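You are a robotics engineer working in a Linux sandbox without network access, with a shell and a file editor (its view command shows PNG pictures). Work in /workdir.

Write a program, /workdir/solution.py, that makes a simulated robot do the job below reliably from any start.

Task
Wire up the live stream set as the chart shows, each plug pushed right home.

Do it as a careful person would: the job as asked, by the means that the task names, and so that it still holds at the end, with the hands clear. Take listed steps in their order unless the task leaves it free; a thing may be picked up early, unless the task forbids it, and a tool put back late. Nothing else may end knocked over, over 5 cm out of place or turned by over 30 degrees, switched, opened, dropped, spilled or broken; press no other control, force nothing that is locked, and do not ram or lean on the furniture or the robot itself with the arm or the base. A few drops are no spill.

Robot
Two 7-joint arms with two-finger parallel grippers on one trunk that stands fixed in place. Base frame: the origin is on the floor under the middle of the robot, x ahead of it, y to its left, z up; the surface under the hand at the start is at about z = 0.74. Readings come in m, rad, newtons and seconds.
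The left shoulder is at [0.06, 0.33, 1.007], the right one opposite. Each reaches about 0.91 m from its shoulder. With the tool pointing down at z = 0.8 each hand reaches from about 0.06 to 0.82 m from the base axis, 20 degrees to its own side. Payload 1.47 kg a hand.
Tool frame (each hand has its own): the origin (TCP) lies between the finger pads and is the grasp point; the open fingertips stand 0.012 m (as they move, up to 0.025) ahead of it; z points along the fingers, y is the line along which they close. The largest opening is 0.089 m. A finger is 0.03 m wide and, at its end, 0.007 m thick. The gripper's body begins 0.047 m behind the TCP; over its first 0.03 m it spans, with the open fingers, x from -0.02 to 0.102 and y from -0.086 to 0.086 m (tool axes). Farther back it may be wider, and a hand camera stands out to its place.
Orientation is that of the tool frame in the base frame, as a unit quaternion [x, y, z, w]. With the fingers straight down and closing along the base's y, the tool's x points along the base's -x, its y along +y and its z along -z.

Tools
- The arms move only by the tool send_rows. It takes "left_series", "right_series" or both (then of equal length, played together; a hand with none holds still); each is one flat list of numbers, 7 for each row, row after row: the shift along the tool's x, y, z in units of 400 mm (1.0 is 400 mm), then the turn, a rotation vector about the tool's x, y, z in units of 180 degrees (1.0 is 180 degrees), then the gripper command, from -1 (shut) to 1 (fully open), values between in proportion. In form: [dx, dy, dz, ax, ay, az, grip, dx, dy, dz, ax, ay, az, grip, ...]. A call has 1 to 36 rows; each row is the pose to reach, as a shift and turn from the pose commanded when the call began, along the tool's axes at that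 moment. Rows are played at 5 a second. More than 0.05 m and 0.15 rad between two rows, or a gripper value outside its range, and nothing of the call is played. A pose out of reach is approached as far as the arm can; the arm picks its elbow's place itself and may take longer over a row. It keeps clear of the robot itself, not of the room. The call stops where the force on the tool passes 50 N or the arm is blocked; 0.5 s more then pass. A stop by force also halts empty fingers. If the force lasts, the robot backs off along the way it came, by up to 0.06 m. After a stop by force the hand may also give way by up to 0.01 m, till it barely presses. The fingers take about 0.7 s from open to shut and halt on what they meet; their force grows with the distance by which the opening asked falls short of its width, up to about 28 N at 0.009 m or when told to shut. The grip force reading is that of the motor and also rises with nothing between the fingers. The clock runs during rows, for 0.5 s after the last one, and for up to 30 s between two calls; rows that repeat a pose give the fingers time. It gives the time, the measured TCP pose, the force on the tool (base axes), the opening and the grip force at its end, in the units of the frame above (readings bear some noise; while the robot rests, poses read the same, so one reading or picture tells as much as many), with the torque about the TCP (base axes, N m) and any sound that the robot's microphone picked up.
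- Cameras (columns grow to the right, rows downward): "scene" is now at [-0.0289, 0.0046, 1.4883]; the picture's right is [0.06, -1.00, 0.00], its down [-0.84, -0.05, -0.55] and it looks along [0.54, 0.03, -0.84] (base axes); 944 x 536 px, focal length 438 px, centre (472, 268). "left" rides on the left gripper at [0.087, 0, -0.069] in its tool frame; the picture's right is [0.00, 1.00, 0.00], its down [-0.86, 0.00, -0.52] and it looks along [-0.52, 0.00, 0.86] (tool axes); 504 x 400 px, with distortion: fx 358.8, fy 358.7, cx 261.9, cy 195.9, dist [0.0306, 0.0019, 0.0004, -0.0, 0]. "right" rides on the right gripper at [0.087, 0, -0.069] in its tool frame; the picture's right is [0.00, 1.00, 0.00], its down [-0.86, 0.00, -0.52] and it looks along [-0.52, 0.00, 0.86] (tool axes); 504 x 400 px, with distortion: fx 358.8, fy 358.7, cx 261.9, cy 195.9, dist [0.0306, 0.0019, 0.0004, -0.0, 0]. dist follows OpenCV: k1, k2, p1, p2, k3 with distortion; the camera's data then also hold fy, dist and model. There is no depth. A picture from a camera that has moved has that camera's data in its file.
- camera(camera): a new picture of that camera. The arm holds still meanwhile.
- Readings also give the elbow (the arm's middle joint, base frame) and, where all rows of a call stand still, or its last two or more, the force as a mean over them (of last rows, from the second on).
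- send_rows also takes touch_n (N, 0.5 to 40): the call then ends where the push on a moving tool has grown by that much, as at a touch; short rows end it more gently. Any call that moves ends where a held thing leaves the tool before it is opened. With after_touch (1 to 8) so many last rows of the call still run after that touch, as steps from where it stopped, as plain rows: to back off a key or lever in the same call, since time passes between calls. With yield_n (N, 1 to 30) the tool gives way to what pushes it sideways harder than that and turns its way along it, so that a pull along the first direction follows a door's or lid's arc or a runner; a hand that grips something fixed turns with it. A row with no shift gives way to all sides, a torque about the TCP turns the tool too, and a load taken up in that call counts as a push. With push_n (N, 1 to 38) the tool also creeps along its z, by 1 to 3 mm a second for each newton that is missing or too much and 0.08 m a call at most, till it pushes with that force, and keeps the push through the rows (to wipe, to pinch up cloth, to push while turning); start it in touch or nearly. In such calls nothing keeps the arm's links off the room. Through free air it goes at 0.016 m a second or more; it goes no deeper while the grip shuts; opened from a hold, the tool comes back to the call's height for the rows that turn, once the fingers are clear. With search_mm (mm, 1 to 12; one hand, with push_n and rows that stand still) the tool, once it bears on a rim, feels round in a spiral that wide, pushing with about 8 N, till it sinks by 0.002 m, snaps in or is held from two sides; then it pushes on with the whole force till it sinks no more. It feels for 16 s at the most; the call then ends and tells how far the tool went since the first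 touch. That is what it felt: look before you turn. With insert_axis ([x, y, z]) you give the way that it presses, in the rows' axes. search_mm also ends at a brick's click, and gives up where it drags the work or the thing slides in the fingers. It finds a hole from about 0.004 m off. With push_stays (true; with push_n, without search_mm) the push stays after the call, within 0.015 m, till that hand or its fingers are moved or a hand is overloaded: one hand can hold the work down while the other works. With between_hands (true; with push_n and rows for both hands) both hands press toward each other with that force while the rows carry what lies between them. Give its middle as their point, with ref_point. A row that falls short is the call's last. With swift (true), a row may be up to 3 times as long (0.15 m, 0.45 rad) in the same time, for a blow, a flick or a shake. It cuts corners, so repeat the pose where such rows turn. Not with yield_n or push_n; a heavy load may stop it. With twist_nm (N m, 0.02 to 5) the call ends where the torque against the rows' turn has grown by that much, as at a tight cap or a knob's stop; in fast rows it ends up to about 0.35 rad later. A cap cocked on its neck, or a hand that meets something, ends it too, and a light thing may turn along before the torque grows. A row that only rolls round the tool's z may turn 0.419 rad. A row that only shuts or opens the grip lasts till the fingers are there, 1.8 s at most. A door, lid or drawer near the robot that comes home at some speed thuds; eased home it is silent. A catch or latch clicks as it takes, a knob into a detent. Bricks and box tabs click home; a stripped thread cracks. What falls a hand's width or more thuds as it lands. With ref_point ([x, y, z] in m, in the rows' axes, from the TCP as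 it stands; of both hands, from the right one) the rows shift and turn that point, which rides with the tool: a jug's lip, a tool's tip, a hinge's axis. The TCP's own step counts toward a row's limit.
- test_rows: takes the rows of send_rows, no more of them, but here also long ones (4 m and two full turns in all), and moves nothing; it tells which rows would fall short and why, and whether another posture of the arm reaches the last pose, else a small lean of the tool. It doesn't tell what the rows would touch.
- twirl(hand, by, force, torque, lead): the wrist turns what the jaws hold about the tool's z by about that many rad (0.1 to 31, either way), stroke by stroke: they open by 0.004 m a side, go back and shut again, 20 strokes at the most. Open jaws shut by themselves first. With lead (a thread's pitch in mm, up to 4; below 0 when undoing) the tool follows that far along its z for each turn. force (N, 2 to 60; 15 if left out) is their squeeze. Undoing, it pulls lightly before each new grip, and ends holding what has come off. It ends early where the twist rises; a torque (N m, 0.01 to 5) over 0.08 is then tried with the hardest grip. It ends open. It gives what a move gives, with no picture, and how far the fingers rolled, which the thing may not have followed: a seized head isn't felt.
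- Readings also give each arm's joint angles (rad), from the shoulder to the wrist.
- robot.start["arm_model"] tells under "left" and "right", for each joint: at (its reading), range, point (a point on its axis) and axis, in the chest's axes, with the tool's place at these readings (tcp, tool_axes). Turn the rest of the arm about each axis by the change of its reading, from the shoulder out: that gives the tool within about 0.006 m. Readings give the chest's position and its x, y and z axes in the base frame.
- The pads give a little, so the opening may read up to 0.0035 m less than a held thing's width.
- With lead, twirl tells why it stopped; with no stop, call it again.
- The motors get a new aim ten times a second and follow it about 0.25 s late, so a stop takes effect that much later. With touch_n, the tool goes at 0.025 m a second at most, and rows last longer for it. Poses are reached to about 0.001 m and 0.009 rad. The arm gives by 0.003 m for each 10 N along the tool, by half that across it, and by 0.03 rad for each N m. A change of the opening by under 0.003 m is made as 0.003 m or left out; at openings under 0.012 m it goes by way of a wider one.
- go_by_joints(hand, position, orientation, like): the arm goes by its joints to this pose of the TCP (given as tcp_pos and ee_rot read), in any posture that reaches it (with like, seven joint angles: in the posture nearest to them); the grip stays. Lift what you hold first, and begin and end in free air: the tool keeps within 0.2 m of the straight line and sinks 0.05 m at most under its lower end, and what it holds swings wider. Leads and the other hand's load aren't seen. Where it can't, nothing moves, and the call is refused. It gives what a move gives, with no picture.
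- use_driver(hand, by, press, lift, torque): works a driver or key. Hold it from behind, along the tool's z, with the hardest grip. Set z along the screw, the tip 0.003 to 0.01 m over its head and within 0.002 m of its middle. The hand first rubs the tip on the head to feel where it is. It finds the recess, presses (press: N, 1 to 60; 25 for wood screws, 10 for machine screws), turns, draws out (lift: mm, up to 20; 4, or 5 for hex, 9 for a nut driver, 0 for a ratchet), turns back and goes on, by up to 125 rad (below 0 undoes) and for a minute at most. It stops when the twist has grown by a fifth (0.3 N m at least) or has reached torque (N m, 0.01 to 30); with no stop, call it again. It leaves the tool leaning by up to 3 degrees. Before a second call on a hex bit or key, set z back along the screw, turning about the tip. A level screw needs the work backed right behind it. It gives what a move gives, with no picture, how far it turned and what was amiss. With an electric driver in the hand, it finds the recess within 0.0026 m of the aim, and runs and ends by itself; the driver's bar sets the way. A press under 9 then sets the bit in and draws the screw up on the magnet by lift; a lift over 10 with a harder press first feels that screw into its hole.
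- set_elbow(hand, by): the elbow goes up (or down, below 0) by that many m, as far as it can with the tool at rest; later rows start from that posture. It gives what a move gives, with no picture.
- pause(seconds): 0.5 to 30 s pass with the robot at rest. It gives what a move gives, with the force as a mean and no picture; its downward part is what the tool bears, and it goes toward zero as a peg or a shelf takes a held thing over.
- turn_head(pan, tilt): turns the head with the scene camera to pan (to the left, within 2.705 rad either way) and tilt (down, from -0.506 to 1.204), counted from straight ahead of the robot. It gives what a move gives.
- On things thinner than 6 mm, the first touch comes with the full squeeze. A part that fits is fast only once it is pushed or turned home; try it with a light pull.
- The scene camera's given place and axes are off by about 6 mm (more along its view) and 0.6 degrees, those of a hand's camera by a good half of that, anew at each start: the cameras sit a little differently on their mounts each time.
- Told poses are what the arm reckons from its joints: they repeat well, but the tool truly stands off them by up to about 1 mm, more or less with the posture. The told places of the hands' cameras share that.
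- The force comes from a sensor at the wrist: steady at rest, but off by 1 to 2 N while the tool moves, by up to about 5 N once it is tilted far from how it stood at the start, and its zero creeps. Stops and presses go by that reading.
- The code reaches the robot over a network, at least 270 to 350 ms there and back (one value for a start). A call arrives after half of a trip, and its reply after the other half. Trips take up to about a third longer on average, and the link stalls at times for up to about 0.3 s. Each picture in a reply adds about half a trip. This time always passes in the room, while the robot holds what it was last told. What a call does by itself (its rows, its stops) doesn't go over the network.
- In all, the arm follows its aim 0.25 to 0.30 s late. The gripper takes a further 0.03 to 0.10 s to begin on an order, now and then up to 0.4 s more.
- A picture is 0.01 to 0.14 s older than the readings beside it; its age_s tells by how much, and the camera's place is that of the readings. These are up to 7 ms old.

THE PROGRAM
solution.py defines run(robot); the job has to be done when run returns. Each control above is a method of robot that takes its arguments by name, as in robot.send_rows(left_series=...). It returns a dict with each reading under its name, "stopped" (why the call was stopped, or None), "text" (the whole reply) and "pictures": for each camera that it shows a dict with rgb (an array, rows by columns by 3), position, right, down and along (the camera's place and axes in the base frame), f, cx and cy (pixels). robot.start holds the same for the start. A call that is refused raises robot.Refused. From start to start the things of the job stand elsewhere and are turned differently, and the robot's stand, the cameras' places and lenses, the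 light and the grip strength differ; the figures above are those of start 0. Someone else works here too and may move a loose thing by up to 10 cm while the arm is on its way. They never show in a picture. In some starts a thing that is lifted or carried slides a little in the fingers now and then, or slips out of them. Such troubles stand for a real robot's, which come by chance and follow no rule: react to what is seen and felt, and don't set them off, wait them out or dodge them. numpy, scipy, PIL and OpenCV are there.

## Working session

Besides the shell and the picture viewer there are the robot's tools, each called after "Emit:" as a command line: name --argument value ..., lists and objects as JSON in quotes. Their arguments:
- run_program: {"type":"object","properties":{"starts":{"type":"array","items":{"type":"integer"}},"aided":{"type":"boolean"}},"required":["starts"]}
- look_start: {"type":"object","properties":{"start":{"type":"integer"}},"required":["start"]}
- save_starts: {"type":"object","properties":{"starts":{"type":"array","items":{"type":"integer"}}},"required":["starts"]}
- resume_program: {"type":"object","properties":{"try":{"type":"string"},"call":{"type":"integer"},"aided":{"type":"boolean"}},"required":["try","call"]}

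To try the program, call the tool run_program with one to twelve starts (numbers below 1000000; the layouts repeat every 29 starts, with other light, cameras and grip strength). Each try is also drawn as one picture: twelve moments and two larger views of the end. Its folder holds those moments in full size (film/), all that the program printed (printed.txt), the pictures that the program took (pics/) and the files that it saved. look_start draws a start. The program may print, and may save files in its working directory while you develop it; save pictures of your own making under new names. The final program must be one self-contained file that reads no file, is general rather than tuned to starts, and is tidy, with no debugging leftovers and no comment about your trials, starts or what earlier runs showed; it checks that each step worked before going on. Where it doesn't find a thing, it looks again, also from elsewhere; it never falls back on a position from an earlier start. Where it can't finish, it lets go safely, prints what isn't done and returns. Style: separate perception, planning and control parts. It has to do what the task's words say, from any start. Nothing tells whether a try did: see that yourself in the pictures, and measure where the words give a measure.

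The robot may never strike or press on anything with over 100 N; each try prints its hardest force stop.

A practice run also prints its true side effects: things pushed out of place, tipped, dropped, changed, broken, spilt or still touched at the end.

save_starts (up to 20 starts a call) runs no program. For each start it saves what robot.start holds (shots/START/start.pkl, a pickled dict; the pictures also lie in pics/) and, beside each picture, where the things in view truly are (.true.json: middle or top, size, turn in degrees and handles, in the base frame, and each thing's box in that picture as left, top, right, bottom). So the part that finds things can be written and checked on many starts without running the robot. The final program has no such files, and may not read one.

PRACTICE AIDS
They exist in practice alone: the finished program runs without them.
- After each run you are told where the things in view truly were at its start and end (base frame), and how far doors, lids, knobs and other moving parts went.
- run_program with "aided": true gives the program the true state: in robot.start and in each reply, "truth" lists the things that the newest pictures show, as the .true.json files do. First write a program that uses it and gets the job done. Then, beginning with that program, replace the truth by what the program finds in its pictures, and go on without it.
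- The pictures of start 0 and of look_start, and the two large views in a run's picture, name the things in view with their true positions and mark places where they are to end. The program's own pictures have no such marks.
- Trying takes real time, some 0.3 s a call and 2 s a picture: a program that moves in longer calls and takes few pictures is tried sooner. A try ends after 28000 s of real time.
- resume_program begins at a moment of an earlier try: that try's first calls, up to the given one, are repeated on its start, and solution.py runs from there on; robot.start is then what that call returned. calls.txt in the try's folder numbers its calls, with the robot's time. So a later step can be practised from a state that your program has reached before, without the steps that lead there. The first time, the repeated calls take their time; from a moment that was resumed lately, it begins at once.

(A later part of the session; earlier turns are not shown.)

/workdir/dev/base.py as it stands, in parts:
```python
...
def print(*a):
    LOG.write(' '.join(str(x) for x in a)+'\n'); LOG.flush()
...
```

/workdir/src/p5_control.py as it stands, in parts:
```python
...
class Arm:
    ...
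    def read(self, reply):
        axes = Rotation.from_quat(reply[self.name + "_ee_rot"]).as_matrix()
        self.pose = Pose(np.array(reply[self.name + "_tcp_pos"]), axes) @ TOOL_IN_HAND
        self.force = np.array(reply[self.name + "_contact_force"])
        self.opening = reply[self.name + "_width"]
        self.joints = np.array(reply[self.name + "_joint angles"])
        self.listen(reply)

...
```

View /workdir/v/a.png

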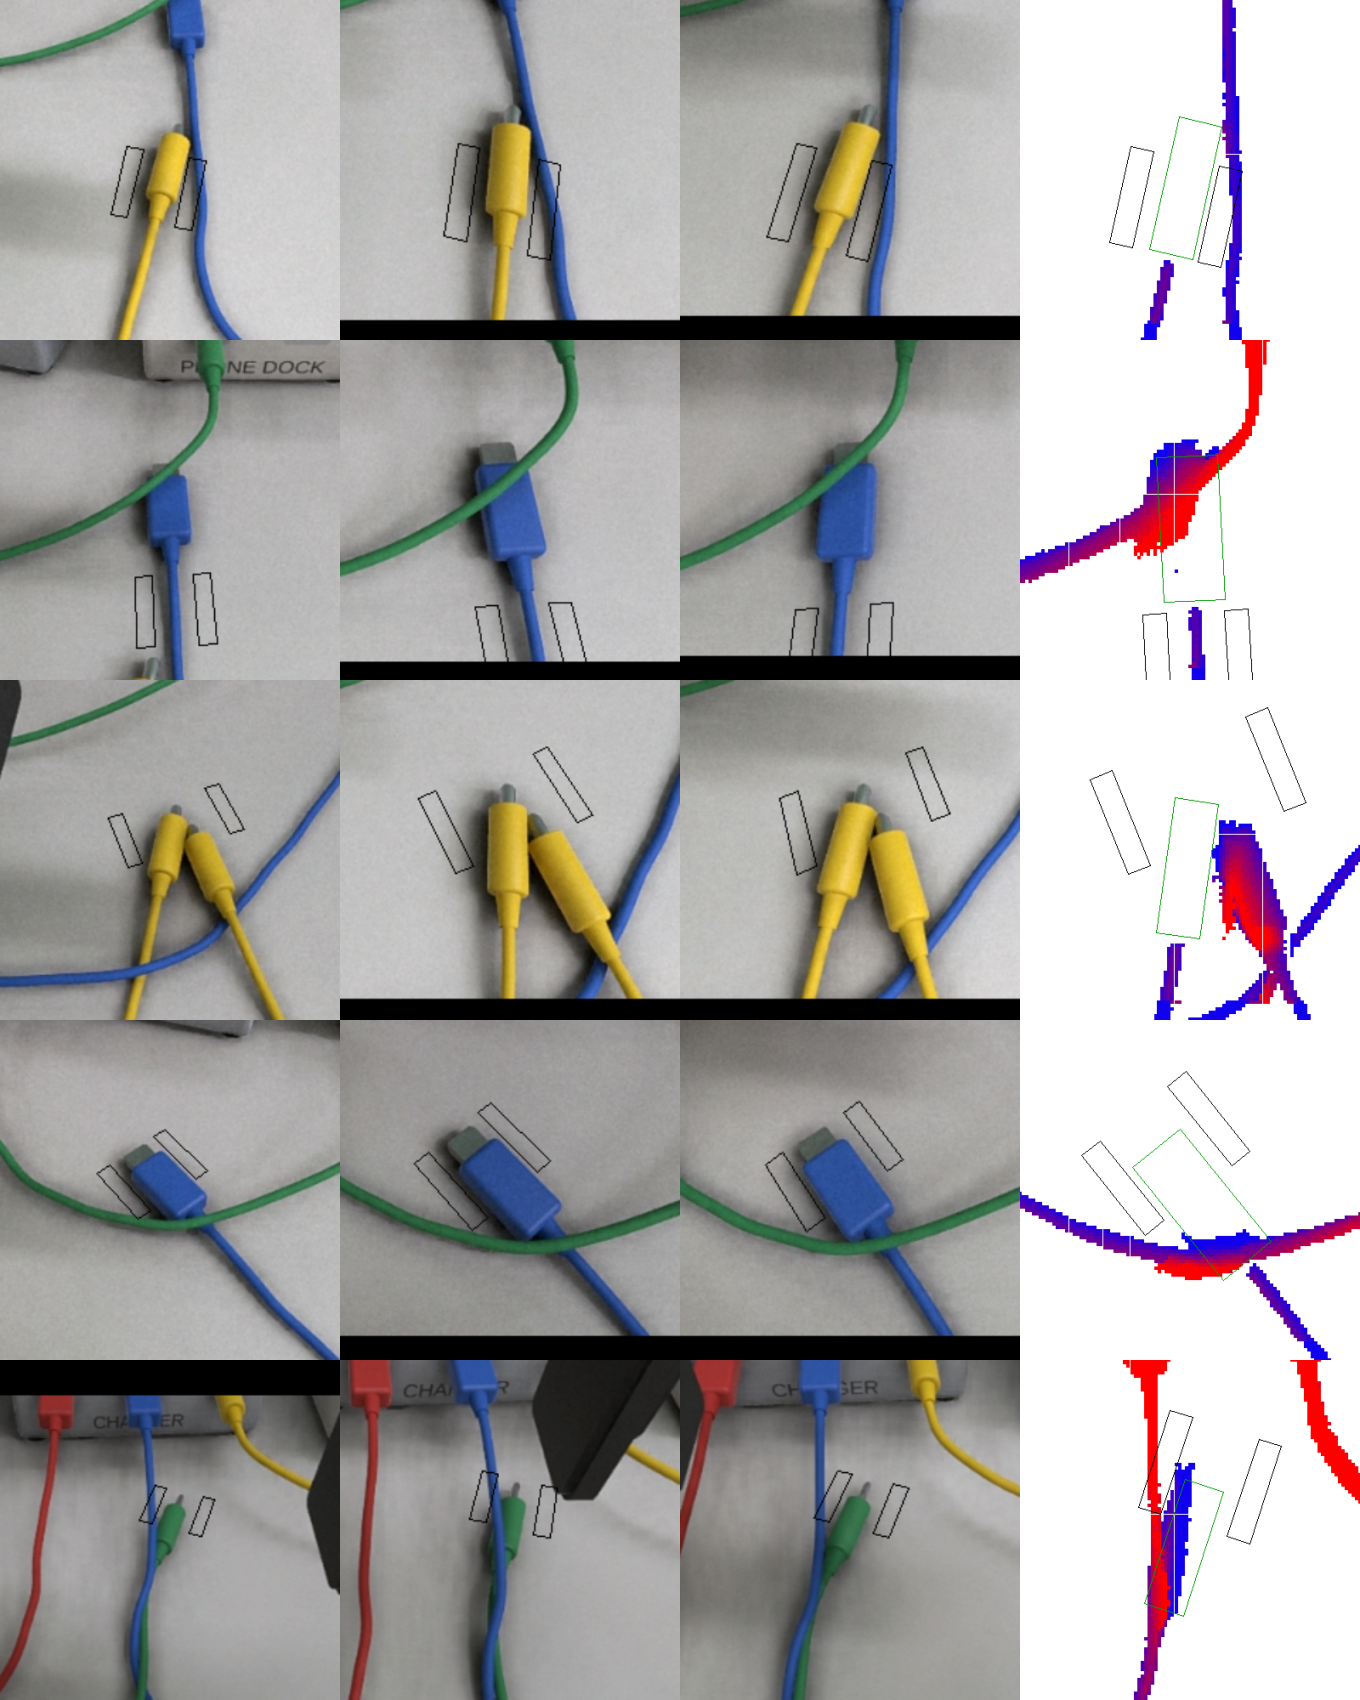

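```bash
cd /workdir; cat src/p3_plugs.py; sed -n 1,176p src/p1_camera.py
```

```text
# =============================================================================
# Perception: leads and plugs
# =============================================================================

@dataclass(frozen=True, eq=False)
class Plug:
    lead: str
    kind: PlugKind
    pose: Pose

    @property
    def middle(self):
        return self.pose.to_outer([-self.kind.length / 2, 0.0, 0.0])

    @property
    def tail(self):
        return self.pose.to_outer([-self.kind.length - SLEEVE_LENGTH, 0.0, 0.0])

    def at(self, pose):
        return Plug(self.lead, self.kind, pose)

    def corners(self, margin):
        """The corners of a box about its body and sleeve."""
        kind = self.kind
        half = np.array([kind.width, kind.height]) / 2 + margin
        return self.pose.to_outer(box_corners((-kind.length - SLEEVE_LENGTH, margin), *zip(-half, half)))


@lru_cache(maxsize=None)
def plug_pattern(kind, yaw, step):
    """Weights for a plug seen from above, centred on its body: positive on it, negative around it."""
    local = table_grid((0, 0), [kind.length / 2 + 20 * MM] * 2, step, 0.0) @ turn(yaw)
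    along, across = local[..., 0], abs(local[..., 1])
    beside, beyond = across - kind.width / 2, abs(along) - kind.length / 2
    body = (beside < -0.5 * MM) & (beyond < -0.5 * MM)
    tail = (along < 0) & (beyond > 0) & (beyond < 18 * MM)
    parts = ((body, 0.42), (tail & (across < 1.6 * MM), 0.08),
             ((beyond < 0) & (beside > 1.5 * MM) & (beside < 5 * MM), -0.22),
             (tail & (beyond > 4 * MM) & (across > 5 * MM) & (across < 9 * MM), -0.12),
             ((along > 0) & (beyond > 4 * MM) & (beyond < 14 * MM) & (across < 5 * MM), -0.16))
    return sum(part * weight / part.sum() for part, weight in parts).astype(np.float32)


def search_plugs(view, lead, kind, middle, reach, step):
    """Plugs of one lead and kind that lie within reach of a place: (score, plug). A clear plug scores near 1."""
    grid = table_grid(middle, np.add(reach, 0.03), step, TABLE_Z + kind.height / 2)
    own = np.clip(view.sample(view.cover[lead], grid) / 0.3 - 1, -1, 1)
    others = view.sample(view.any_lead(but=lead), grid)
    known = (view.sample(view.unhidden, grid) > 0.5) & ((others < 0.3) | (own > 0))
    signs = np.where(known, own, -0.2).astype(np.float32)
    yaws = np.arange(-180, 180, 10) * DEG
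    scores = np.array([cv2.filter2D(signs, -1, plug_pattern(kind, yaw, step)) for yaw in yaws])
    best = scores.max(axis=0)
    found = []
    while best.max() > 0.4 and len(found) < 4:
        place = np.unravel_index(best.argmax(), best.shape)
        around = scores[(slice(None), *place)]
        index = around.argmax()
        yaw = yaws[index] + 10 * DEG * peak_offset(around.take([index - 1, index, index + 1], mode="wrap"))
        found.append((float(best[place]), Plug(lead, kind, Pose(grid[place], turn(yaw)).ahead(kind.length / 2))))
        for taken in (grid[place], grid[place] - 0.015 * heading(yaw)):
            best[np.linalg.norm(grid - taken, axis=-1) < 0.018] = 0
    return found


def find_plugs(view, lead, kinds, middle, reach, step):
    """The plugs of a lead that lie within reach of a place, each as the kind that suits it best; best first."""
    matches = [match for kind in kinds for match in search_plugs(view, lead, kind, middle, reach, step)]
    distinct = []
    for score, plug in sorted(matches, key=lambda match: -match[0]):
        if all(np.linalg.norm(plug.middle - other.middle) > 0.02 for _, other in distinct):
            distinct.append((score, plug))
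    return distinct


def crowding(view, plug):
    """The share of the room for the fingers at a plug that other leads take up."""
    room = plug.pose.to_outer(table_grid((-0.018, 0.0), (0.019, plug.kind.width / 2 + 0.011), 1.5 * MM, 0.0))
    return float(np.mean(view.sample(view.any_lead(but=plug.lead), room) > 0.25))


@lru_cache(maxsize=None)
def plug_parts(kind):
    """The body and the sleeve as convex shapes: (corners, radius of the rounding about them)."""
    angles = np.arange(24) * np.pi / 12

    def ring(x, radius):
        return np.c_[np.full(24, x), radius * np.cos(angles), radius * np.sin(angles)]

    ends = (-kind.rounding, kind.rounding - kind.length)
    half_width, half_height = kind.width / 2 - kind.rounding, kind.height / 2 - kind.rounding
    if kind.is_round:
        body = np.vstack([ring(x, half_width) for x in ends])
    else:
        body = np.array([(x, y * half_width, z * half_height) for x in ends for y in (-1, 1) for z in (-1, 1)])
    sleeve = np.vstack([ring(-kind.length, SLEEVE_RADII[0]), ring(-kind.length - SLEEVE_LENGTH, SLEEVE_RADII[1])])
    return (body, kind.rounding), (sleeve, 0.0)


def plug_outline(view, kind, pose):
    """Points along a plug's outline: their place in the plug, the way out in the picture, and the rounding in pixels."""
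    points, outward, rounding = [], [], []
    for corners, radius in plug_parts(kind):
        pixels = view.project(pose.to_outer(corners)).astype(np.float32)
        hull = cv2.convexHull(pixels, returnPoints=False).ravel()
        for a, b in zip(hull, np.roll(hull, -1)):
            side = pixels[b] - pixels[a]
            count = int(np.clip(np.linalg.norm(side) / 3, 1, 12))
            points += [corners[a] + (corners[b] - corners[a]) * (i + 0.5) / count for i in range(count)]
            outward += [unit(np.array([side[1], -side[0]]))] * count
            rounding += [radius] * count
    depth = view.pose.to_inner(pose.to_outer(points))[:, 2]
    return np.array(points), np.array(outward), np.array(rounding) * view.focal[0] / depth


def fit_plug(views, plug, spread_mm, spread_deg, reaches=(8, 4, 2.5)):
    """A plug as its outline in some views places it, and the share of the outline that fits in the worst.

    The spreads tell how far it may be from where it is expected, along and about its own axes.
    """
    lead, kind, expected = plug.lead, plug.kind, plug.pose
    change = np.zeros(7)                 # the last unknown is how much blur swells the outline
    spread = np.r_[np.multiply(spread_mm, MM), np.multiply(spread_deg, DEG), 0.3]
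    for reach in reaches:
        pose, traced = expected.nudged(change[:6]), []
        for view in views:
            points, outward, rounding = plug_outline(view, kind, pose)
            pixels = view.project(pose.to_outer(points)) + rounding[:, None] * outward
            edges, rise = find_edges(-cv2.GaussianBlur(view.tint[lead], (0, 0), 0.7), pixels, outward, reach)
            inside, outside = (read_pixels(view.cover[lead], edges + side * outward) for side in (-2.5, 3))
            clear = view.sees(edges, 4) & (rise > 0.01) & (inside > 0.5) & (outside < 0.5)
            traced.append((view, points[clear], outward[clear],
                           edges[clear] - (rounding[:, None] * outward)[clear], len(points)))

        def misses_by_view(trial):
            pose = expected.nudged(trial[:6])
            return [((view.project(pose.to_outer(points)) - edges) * outward).sum(axis=1) + trial[6]
                    for view, points, outward, edges, _ in traced]
        change = robust_fit(lambda trial: np.concatenate(misses_by_view(trial)), change, spread, noise=reach / 5)
    fitting = min(np.sum(abs(misses) < 1.0) / count for misses, (*_, count) in zip(misses_by_view(change), traced))
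    return plug.at(expected.nudged(change[:6])), fitting


def measure_plug(views, rough, kinds):
    """A loose plug from some near views, or None. One that nearly lies flat is taken to do so."""
    fits = []
    for kind in kinds:
        flat = Pose(np.r_[rough.middle[:2], TABLE_Z + kind.height / 2], turn(rough.pose.yaw)).ahead(kind.length / 2)
        lying, _ = fit_plug(views, Plug(rough.lead, kind, flat), (4, 4, 0.01), (0.01, 0.01, 10))
        free, fitting = fit_plug(views, lying, (4, 4, 4), (0.01 if kind.is_round else 8, 10, 10))
        change = lying.pose.change_to(free.pose)
        trace("  measure", kind.name, round(fitting, 2), mm(free.middle - lying.middle), deg(change[3:]))
        is_flat = free.middle[2] - lying.middle[2] < 2.2 * MM and abs(change[4]) < 5.5 * DEG
        fits.append((fitting, lying if is_flat else free))
    fitting, plug = max(fits, key=lambda fit: fit[0])
    return plug if fitting > 0.25 else None


def lead_votes(view, plug):
    """For each lead, 1 where a view shows it, -1 where it plainly isn't, and 0 where it may be hidden.

    The plug itself doesn't count as a part of its lead.
    """
    own = np.zeros(view.grey.shape, np.uint8)
    for corners, radius in plug_parts(plug.kind):
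        outline = cv2.convexHull(view.project(plug.pose.to_outer(corners)).round().astype(np.int32))
        cv2.fillConvexPoly(own, outline, 1)
        cv2.polylines(own, [outline], True, 1, thickness=7 + int(4 * radius / MM))
    empty = (view.any_lead() < 0.45) & (own == 0)
    return {lead: (np.float32((cover > 0.45) & ((own == 0) | (lead != plug.lead))) - empty) * view.unhidden
            for lead, cover in view.cover.items()}


def cord_tops(views, plug, reach):
    """For each lead, points on the upper side of its cord about a plug: where the views agree that it is."""
    votes = [lead_votes(view, plug) for view in views]
    grid = table_grid(plug.middle, (reach, reach), 1 * MM, TABLE_Z)
    heights = {lead: np.zeros(grid.shape[:2]) for lead in LEAD_COLOURS}
    for height in np.arange(2, 40, 2.5) * MM:
        pixels = [np.clip(view.project(grid + height * UP), -9, 9999).astype(np.float32) for view in views]
        for lead in LEAD_COLOURS:
            cast = np.array([cv2.remap(vote[lead], at, None, cv2.INTER_LINEAR) for vote, at in zip(votes, pixels)])
            agreed = (cast.min(axis=0) > -0.5) & ((cast > 0.5).sum(axis=0) >= (1 if height < 3 * MM else 2))
            heights[lead][agreed] = height
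    return {lead: (grid + top[..., None] * UP)[top > 0] for lead, top in heights.items()}


def follow_cord(plug, tops):
    """Poses along a plug's own cord, each pointing toward the plug, for as far as the cord is seen."""
    place, way, poses, lost = plug.tail, -heading(plug.pose.yaw), [], 0
    while lost < 3 and len(poses) < 12:
        ahead = place + 9 * MM * way
        near = tops[np.linalg.norm((tops - ahead)[:, :2], axis=1) < 7 * MM]
        lost = 0 if len(near) > 15 else lost + 1
        if not lost:
            ahead = near.mean(axis=0)
            way = unit(way + unit((ahead - place) * [1, 1, 0]))
            poses.append(Pose(np.r_[ahead[:2], TABLE_Z], turn(np.arctan2(-way[1], -way[0]))))
        place = ahead
    return poses


def measure_held(view, expected, pitch_spread_deg):
    """A plug between the fingers, or None. One view can't tell its height from its place, so the height is kept."""
    plug, fitting = fit_plug([view], expected, (3, 0.3, 0.05), (0.01, pitch_spread_deg, 1))
    trace("  held", round(fitting, 2), mm(expected.pose.change_to(plug.pose)[:3]), deg(expected.pose.change_to(plug.pose)[3:]))
    return plug if fitting > 0.2 else None


def measure_gap(view, seated, expected_gap):
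    """How far a plug in a socket is from being home, or None if it isn't seen there."""
    plug, fitting = fit_plug([view], seated.at(seated.pose.ahead(-expected_gap)), (3, 1, 0.2), (1, 3, 2))
    trace("  gap fit", round(fitting, 2), mm(seated.pose.change_to(plug.pose)[:3]), deg(seated.pose.change_to(plug.pose)[3:]))
    return -seated.pose.to_inner(plug.pose.pos)[0] if fitting > 0.2 else None


# =============================================================================
# Perception: cameras
# =============================================================================

def told_camera_pose(picture):
    axes = np.array([picture["right"], picture["down"], picture["along"]], float).T
    return Pose(np.array(picture["position"], float), Rotation.from_matrix(axes).as_matrix())


def table_grid(middle, reach, step, z):
    """A level grid of points, its rows along x and its columns along y."""
    x, y = (middle[i] + np.arange(-int(reach[i] / step), int(reach[i] / step) + 1) * step for i in (0, 1))
    return np.stack(np.broadcast_arrays(x[:, None], y[None], z), axis=-1)


def table_white(picture):
    """The colour of the table top, from the strip in front of the devices."""
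    view = View(picture, told_camera_pose(picture), np.float32(1.0))
    strip = table_grid((0.46, 0.0), (0.07, 0.45), 4 * MM, TABLE_Z)
    colours = view.sample(view.rgb, strip)[view.sees(view.project(strip))]
    level = colours.mean(axis=1)
    return np.median(colours[level >= np.median(level)], axis=0)


class View:
    """A picture, in colours relative to the table top, with the lens and the pose of its camera."""

    def __init__(self, picture, pose, white):
        self.rgb = np.asarray(picture["rgb"], np.float32) / white
        self.grey = self.rgb.mean(axis=2)
        self.pose = pose
        self.focal = np.array([picture["f"], picture.get("fy", picture["f"])], float)
        self.centre = np.array([picture["cx"], picture["cy"]], float)
        self.distortion = np.array(picture.get("dist", np.zeros(5)), float)
        self.unhidden = np.ones(self.grey.shape, np.float32)

    @cached_property
    def tint(self):
        """For each lead, how much of its hue each pixel holds."""
        chroma = self.rgb - self.grey[..., None]
        strength = (chroma ** 2).sum(axis=2)
        tints = {}
        for lead, colour in LEAD_COLOURS.items():
            own = np.float32(colour / np.mean(colour) - 1)
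            along = chroma @ unit(own)
            tints[lead] = np.maximum(along - np.sqrt(np.maximum(strength - along ** 2, 0)), 0) / np.linalg.norm(own)
        return tints

    @cached_property
    def cover(self):
        """For each lead, the share of each pixel that it covers, whatever the shade."""
        return {lead: tint / (self.grey + np.float32(0.02)) for lead, tint in self.tint.items()}

    def any_lead(self, but=None):
        return np.max([cover for lead, cover in self.cover.items() if lead != but], axis=0)

    def hide(self, corners):
        """Mark what lies behind a convex shape as hidden."""
        pixels = np.clip(self.project(corners), -2000, 2000).round().astype(np.int32)
        cv2.fillConvexPoly(self.unhidden, cv2.convexHull(pixels), 0.0)

    def hide_device(self, device, margin):
        for low, high in device.boxes:
            self.hide(device.frame.to_outer(box_corners(*zip(low - margin, high + margin))))

    def hide_fingers(self, tool, opening):
        end = np.interp(-opening, -np.array(list(FINGER_END)), list(FINGER_END.values()))
        for box in FINGER_BOXES:
            for side in (1, -1):
                self.hide(tool.to_outer(box_corners(*box) * MM * [1, side, -1] + [0, side * opening / 2, end]))

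    def project(self, points, pose=None):
        local = (pose or self.pose).to_inner(points)
        depth = np.maximum(local[..., 2], 1e-3)
        x, y = local[..., 0] / depth, local[..., 1] / depth
        k1, k2, p1, p2, k3 = self.distortion
        r2 = x * x + y * y
        gain = 1 + r2 * (k1 + r2 * (k2 + r2 * k3))
        bent = np.stack([x * gain + 2 * p1 * x * y + p2 * (r2 + 2 * x * x),
                         y * gain + 2 * p2 * x * y + p1 * (r2 + 2 * y * y)], axis=-1)
        return bent * self.focal + self.centre

    def sees(self, pixels, margin=2):
        rows, columns = self.grey.shape
        return np.all((pixels >= margin) & (pixels < [columns - margin, rows - margin]), axis=-1)

    def sample(self, image, points):
        """The image's values at a grid of points in space."""
        pixels = np.clip(self.project(points), -9, 9999).astype(np.float32)
        return cv2.remap(image, pixels, None, cv2.INTER_LINEAR)

    def at_height(self, point, z):
        """Where the sight line through a point meets the level z."""
        ray = point - self.pose.pos
        return self.pose.pos + ray * (z - self.pose.pos[2]) / ray[..., 2:]


def read_pixels(image, pixels):
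    return map_coordinates(image, [pixels[..., 1], pixels[..., 0]], order=1, mode="nearest")


def find_edges(image, pixels, normals, reach):
    """Along each normal, the place where the image rises most, and by how much per pixel."""
    steps = np.arange(-reach, reach + 0.01, 0.5)
    profiles = read_pixels(image, pixels[:, None] + steps[:, None] * normals[:, None])
    slopes = profiles[:, 2:] - profiles[:, :-2]
    rise = slopes.max(axis=1)
    peak = steps[1:-1][slopes.argmax(axis=1)]
    weights = np.maximum(slopes - 0.5 * rise[:, None], 1e-9) * (abs(steps[1:-1] - peak[:, None]) <= 1.5)
    offset = weights @ steps[1:-1] / weights.sum(axis=1)
    return pixels + offset[:, None] * normals, rise


def finger_edges(opening):
    """Points on the fingers' straight outlines in the tool frame, and points just further along them."""
    end = FINGER_END[min(FINGER_END, key=lambda known: abs(known - opening))]
    edges = (((-11, 0.26, -1.42), (11, 0.26, -1.42), 8),        # mm: x, out from the pad, back from the end
             ((-15.24, 0.26, 26), (-15.24, 0.26, 4), 8),
             ((15.55, 3, 0), (15.55, 5.5, 0), 4),
             ((15.55, 7.02, 3), (15.55, 7.02, 11), 6),
             ((7.48, 14.01, 12), (7.48, 14.01, 23), 6))
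    points = np.vstack([np.linspace(a, b, count) for a, b, count in edges])
    along = np.vstack([np.tile(unit(np.subtract(b, a)), (count, 1)) for a, b, count in edges])

    def both_fingers(side_step):
        mirrored = [(points + side * side_step * along) * MM * [1, side, -1] + [0, side * opening / 2, end]
                    for side in (1, -1)]
        return np.vstack(mirrored)
    return both_fingers(0.0), both_fingers(0.5)


def calibrate_mount(shots, told_mount):
    """The true pose of a hand camera in the tool frame, from the outlines of the fingers.

    shots holds (picture, opening) pairs. Returns None if the outlines aren't seen clearly.
    """
    scenes = []
    for picture, opening in shots:
        view = View(picture, told_mount, np.float32(1.0))
        points, further = finger_edges(opening)
        tangent = unit(view.project(further) - view.project(points))
        image = cv2.GaussianBlur(view.grey, (0, 0), 0.7)
        scenes.append((view, image, points, tangent[:, ::-1] * [1, -1]))

    grid = np.arange(-14, 14.1, 1.0) * MM
    shifts = np.stack(np.meshgrid(grid, grid, grid), axis=-1).reshape(-1, 3)
    contrast = np.zeros(len(shifts))
    for view, image, points, outward in scenes:
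        pixels = view.project(points - shifts[:, None])
        levels = np.log(image + 8)
        step = read_pixels(levels, pixels + 3 * outward) - read_pixels(levels, pixels - 3 * outward)
        contrast += np.clip(step, -0.5, 0.9).sum(axis=1)
    change = np.r_[shifts[contrast.argmax()] @ told_mount.axes, 0, 0, 0]

    spread = np.r_[[5 * MM] * 3, [0.3 * DEG] * 3]
    for reach in (6, 4, 3):
        found = [find_edges(image, view.project(points, told_mount.nudged(change)), outward, reach)
                 for view, image, points, outward in scenes]

        def misses(trial):
            pose = told_mount.nudged(trial)
            return np.concatenate([((view.project(points, pose) - edges) * outward).sum(axis=1)[rise > 8]
                                   for (view, _, points, outward), (edges, rise) in zip(scenes, found)])
        change = robust_fit(misses, change, spread, noise=0.35)
    fitting = np.sum(abs(misses(change)) < 0.8) / sum(len(scene[2]) for scene in scenes)
    return told_mount.nudged(change) if fitting > 0.7 else None


def robust_fit(misses, start, spread, noise, expected=0.0):
    """Least squares that discounts outliers and draws the unknowns toward what is expected."""
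    def terms(trial):
        scaled = misses(trial) / noise
        return np.r_[np.sign(scaled) * np.sqrt(2 * np.log1p(scaled ** 2 / 2)), (trial - expected) / spread]
    return least_squares(terms, start, x_scale=spread, max_nfev=40).x
```

```bash
cd /workdir; cat > dev/holds.py <<'EOF'
import sys,glob,re
import numpy as np
from scipy.spatial.transform import Rotation
for d in sorted(glob.glob(f'/workdir/runs/{int(sys.argv[1]):03d}_*')):
    L=open(d+'/log.txt').read().splitlines()
    for i,l in enumerate(L):
        if l.startswith('  hold'):
            h=re.search(r' (left|right) roll',l)[1][0]; out=[]; on=False; p0=None
            for k in L[i+1:i+60]:
                if k.startswith(('  hold','NEXT','inspect')): break
                if 'steady touch' in k: on=True; continue
                m=re.match(r'      \. (\w) \S+ (\[.*?\]) (\[.*?\]) err .* F (\[.*?\])',k)
                if m and m[1]==h and 'out of reach' in k and not out: out.append('SHORT')
                if m and m[1]!=h and on: 
                    if 'stopped' in k: out.append('STOP')
                    break
                if m and on:
                    p=np.array(eval(m[2])); p0=p if p0 is None else p0
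                    F=Rotation.from_euler('ZYX',eval(m[3]),degrees=True).apply(eval(m[4]))
                    out.append('(%d %d %d)'%tuple(F.round()))
            print(d.split('_')[-1][5:],l[7:].replace('lead to ','')[:150]); print('      ',' '.join(out), '' if p0 is None else (p-p0).round(1))
EOF
python3 dev/holds.py 21
```

```text
10 purple microphone OUT right roll -0.45 spot [4.5, -38.5] z [-0.6  -0.72  0.34] cam [0.08 0.37 0.93] room 16.0
       (-1 -2 5) (-2 -3 11) (-1 -3 15) (1 -1 16) (-2 -3 19) (0 -1 20) (3 1 21) (-3 -3 24) (2 1 24) (-1 -1 25) [-0.8 -0.8 -0.7]
10 red charger SOUND right roll -0.0 spot [8.0, -64.5] z [-0.41 -0.49  0.77] cam [-0.9   0.12 -0.41] room 38.3
       (-3 -2 8) (-2 -2 14) (-2 0 19) (-1 0 21) (-2 -2 24) (1 1 24) (-1 0 25) [-0.5 -0.5 -0.1]
10 green mixer LIVE right roll -0.45 spot [54.0, -84.5] z [-0.32 -0.88  0.34] cam [-0.21  0.42  0.88] room 33.1
       (-3 -2 7) (-2 -2 13) (-2 0 17) (-1 -1 20) (-2 -2 22) (3 2 21) (-2 -1 25) (0 0 25) [-0.5 -0.6 -0.6]
10 blue phone dock POWER left roll 0.0 spot [31.0, 47.0] z [-0.32  0.88  0.34] cam [-0.21 -0.42  0.88] room 28.2
       (-4 1 6) (-3 0 12) (-5 2 16) (-2 -1 18) (-1 -2 19) (-3 1 22) (-1 0 24) (-2 -1 24) (-1 -2 24) [-0.5  0.8 -0.5]
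10 green phone dock AUDIO left roll 0.45 spot [31.0, 47.0] z [0.   0.94 0.34] cam [-0.   -0.34  0.94] room 26.6
       (-2 -2 6) (-3 -2 13) (-2 -2 18) (3 -2 20) (-9 1 24) (3 -5 21) (-6 1 26) (3 -7 23) (-3 -1 26) [ 2.  -0.1  0.4]
13 purple mixer MIC right roll -0.45 spot [8.0, 0.0] z [-0.41 -0.49  0.77] cam [-0.9   0.12 -0.41] room 32.8
       (-2 -3 5) (-3 -3 10) (-2 -4 14) (-3 -4 18) (1 -1 19) (-1 -2 21) (-2 -3 22) (0 -1 23) (0 -1 24) (-2 -3 26) [-0.6 -0.8 -0.1]
13 red mixer POWER right roll -0.0 spot [50.1, -81.4] z [-0.6  -0.72  0.34] cam [0.08 0.37 0.93] room 18.4
       (0 -3 5) (1 -3 11) (0 -3 15) (-1 -2 19) (-3 -5 23) (3 -2 21) (-4 -5 25) (2 -1 25) (2 -1 25) (0 -3 27) [ 1.3  0.  -1.1]
13 red mixer POWER right roll -0.0 spot [31.0, -84.5] z [-0.28 -0.77  0.57] cam [0.75 0.19 0.63] room 17.7
       (-3 -3 7) (-5 -5 13) (-2 -3 15) (-1 -3 19) (0 -2 21) (-1 -3 23) (-3 -4 25) (2 -2 24) (-1 -3 26) [-0.4 -0.5 -0.2]
13 yellow charger LAMP left roll 0.45 spot [69.9, -19.4] z [0.   0.64 0.77] cam [-1.  0.  0.] room 28.9
       (-1 0 6) (-4 2 14) (-3 0 18) (-2 0 21) (-1 1 23) (-1 0 24) (-1 0 26) [ 0.1  0.7 -0.2]
13 green mixer LIVE right roll -0.45 spot [31.0, -84.5] z [-0.28 -0.77  0.57] cam [0.75 0.19 0.63] room 12.4
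       (-3 -4 7) (-4 -3 12) (-1 -2 15) (-1 -3 19) (-3 -4 22) (1 -1 22) (0 -2 24) (-2 -3 26) (0 -2 25) [-0.5 -0.5 -0.2]
16 blue phone dock POWER left roll 0.0 spot [23.9, 45.3] z [0.   0.64 0.77] cam [-1.  0.  0.] room 17.8
       (-1 1 8) (-4 3 15) (-2 1 19) (-3 0 22) (0 0 24) (-1 0 25) (-1 1 26) [-0.2  0.3  0. ]
16 green phone dock AUDIO left roll 0.45 spot [31.0, 47.0] z [0.   0.82 0.57] cam [-0.   -0.57  0.82] room 20.2
       (-2 3 5) (-2 3 7) (-5 6 12) (-1 1 1) (-1 0 1) (0 0 1) (0 0 0) [-455.1  506.9  149.4]
16 green phone dock AUDIO left roll 0.45 spot [35.7, 48.5] z [-0.32  0.88  0.34] cam [ 0.28 -0.26  0.93] room 26.9
       (1 0 7) (-2 1 13) (-2 2 16) (-1 -2 26) (3 -1 26) (-2 2 30) (7 -3 24) (-2 0 30) STOP [ 3.4  0.3 -1.4]
16 green phone dock AUDIO left roll 0.45 spot [35.6, 48.8] z [-0.32  0.88  0.34] cam [ 0.28 -0.26  0.93] room 25.4
       (-2 1 8) (-1 -1 14) (-3 2 15) (0 -1 21) (-2 1 24) (1 0 3) (-3 1 11) (-1 0 17) (0 0 20) (-4 1 24) [ 2.   1.2 -1.1]
16 blue charger PHONE right roll -0.0 spot [3.7, -61.5] z [-0.53 -0.63  0.57] cam [-0.82  0.56 -0.14] room 15.8
       (-4 -2 8) (-4 -1 14) (-4 -1 19) (-1 1 21) (-2 0 24) (-2 1 25) (-1 0 26) [-0.7 -0.7 -0.5]
18 green mixer LIVE right roll -0.45 spot [58.6, -86.3] z [-0.32 -0.88  0.34] cam [0.28 0.26 0.93] room 25.2
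       (-2 -1 6) (-2 0 12) (-3 -2 18) (-2 -1 21) (-1 1 22) (-2 0 25) (0 0 26) [ 0.1  0.3 -1. ]
18 blue phone dock POWER left roll 0.0 spot [46.9, 45.3] z [0.   0.64 0.77] cam [-1.  0.  0.] room 21.6
       (-3 3 8) (-2 1 13) (-4 3 19) (0 0 21) (-1 1 23) (1 1 24) (-1 0 25) [-0.2  0.7 -0.1]
30 blue phone dock POWER left roll 0.0 spot [24.0, 47.1] z [0.   0.64 0.77] cam [-1.  0.  0.] room 16.9
       SHORT 
30 blue phone dock POWER left roll 0.0 spot [23.9, 45.5] z [0.   0.64 0.77] cam [-1.  0.  0.] room 16.2
       SHORT 
30 blue phone dock POWER left roll 0.0 spot [35.8, 48.0] z [-0.32  0.88  0.34] cam [ 0.28 -0.26  0.93] room 20.3
       (-1 0 6) (-4 1 12) (-3 1 18) (0 0 22) (1 -1 25) (-3 3 27) (3 -2 27) (-11 12 26) (6 -4 23) (-1 1 2) (-1 1 -1) (0 0 1) (-1 0 1) [-431.1  616.6  148.6]
30 blue phone dock POWER left roll 0.0 spot [35.9, 47.5] z [-0.32  0.88  0.34] cam [ 0.28 -0.26  0.93] room 19.4
       (-3 1 6) (-1 -1 11) (-4 0 18) (-3 3 18) (-2 0 18) (-4 3 21) (7 -7 31) (-10 9 25) (1 -2 22) (-5 3 24) [ 0.6  0.3 -1.6]
30 blue phone dock POWER left roll 0.0 spot [31.0, 47.0] z [-0.28  0.77  0.57] cam [ 0.75 -0.19  0.63] room 21.0
       SHORT (0 0 2) (-2 0 8) (-4 2 14) (-1 0 18) (-2 1 20) (-2 2 24) (-1 0 24) (1 -1 25) (-3 2 27) (-1 1 26) [-0.5  0.6 -0.4]
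30 yellow charger LAMP left roll 0.45 spot [69.9, -19.8] z [0.   0.64 0.77] cam [-1.  0.  0.] room 29.4
       (-3 1 8) (-2 1 14) (-2 1 18) (0 -1 21) (-1 0 23) (-2 0 26) (-1 -1 26) [-0.2  0.9  0. ]
30 purple mixer MIC right roll -0.45 spot [8.0, -0.0] z [-0.41 -0.49  0.77] cam [-0.9   0.12 -0.41] room 28.6
       (1 0 6) (-4 -4 12) (-1 -1 14) (-3 -3 18) (-1 -2 20) (1 0 21) (0 -1 23) (-1 -2 24) (-1 -1 25) (0 0 25) [-0.4 -0.7 -0.1]
30 red charger SOUND right roll -0.0 spot [54.0, -0.0] z [-0.28 -0.77  0.57] cam [-0.95  0.14 -0.28] room 32.2
       (-1 -2 8) (-2 -1 14) (-1 -1 19) (0 -1 22) (-1 -1 24) (1 0 24) (-1 -2 27) [-0.3 -0.5 -0.3]
33 green mixer LIVE left roll 0.45 spot [8.0, 0.0] z [-0.41  0.49  0.77] cam [-0.9  -0.12 -0.41] room 29.0
       (-4 3 10) (-4 4 17) (-4 2 21) (-2 1 24) (-1 0 25) (-1 1 26) [-0.5  0.4 -0.1]
33 red mixer POWER right roll -0.0 spot [94.7, -85.0] z [-0.14 -0.4   0.91] cam [-0.99  0.03 -0.14] room 29.8
       (-3 -2 8) (-4 -2 14) (-2 0 17) (-2 -1 20) (-2 -1 23) (0 1 24) (0 1 25) (-2 -1 26) (0 0 27) [-0.4 -0.4 -0.2]
33 blue phone dock POWER left roll 0.0 spot [26.9, 43.7] z [-0.53  0.63  0.57] cam [-0.82 -0.56 -0.14] room 22.5
       (-3 3 7) (-5 5 13) (-1 1 15) (-2 2 19) (-2 1 21) (-3 1 23) (-1 0 24) (-2 1 25) (-2 2 26) [-0.2  0.6 -0.9]
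34 purple mixer MIC right roll -0.45 spot [8.0, -0.0] z [-0.53 -0.63  0.57] cam [-0.82  0.21 -0.53] room 39.7
       (-1 -2 6) (-3 -3 12) (-4 -4 16) (0 -1 17) (-1 -2 20) (0 0 22) (0 -2 23) (0 -1 24) (0 -1 25) [-0.6 -1.  -0.7]
34 blue phone dock POWER left roll 0.0 spot [3.7, 44.0] z [-0.53  0.63  0.57] cam [-0.82 -0.56 -0.14] room 20.5
       (-1 1 8) (0 0 13) (-1 1 17) (-1 1 21) (0 0 23) (0 1 25) (0 1 26) (0 -1 26) [-0.9  0.6 -0.5]
37 purple microphone OUT right roll -0.45 spot [8.0, -42.0] z [-0.53 -0.63  0.57] cam [-0.82  0.21 -0.53] room 21.8
       SHORT 
```

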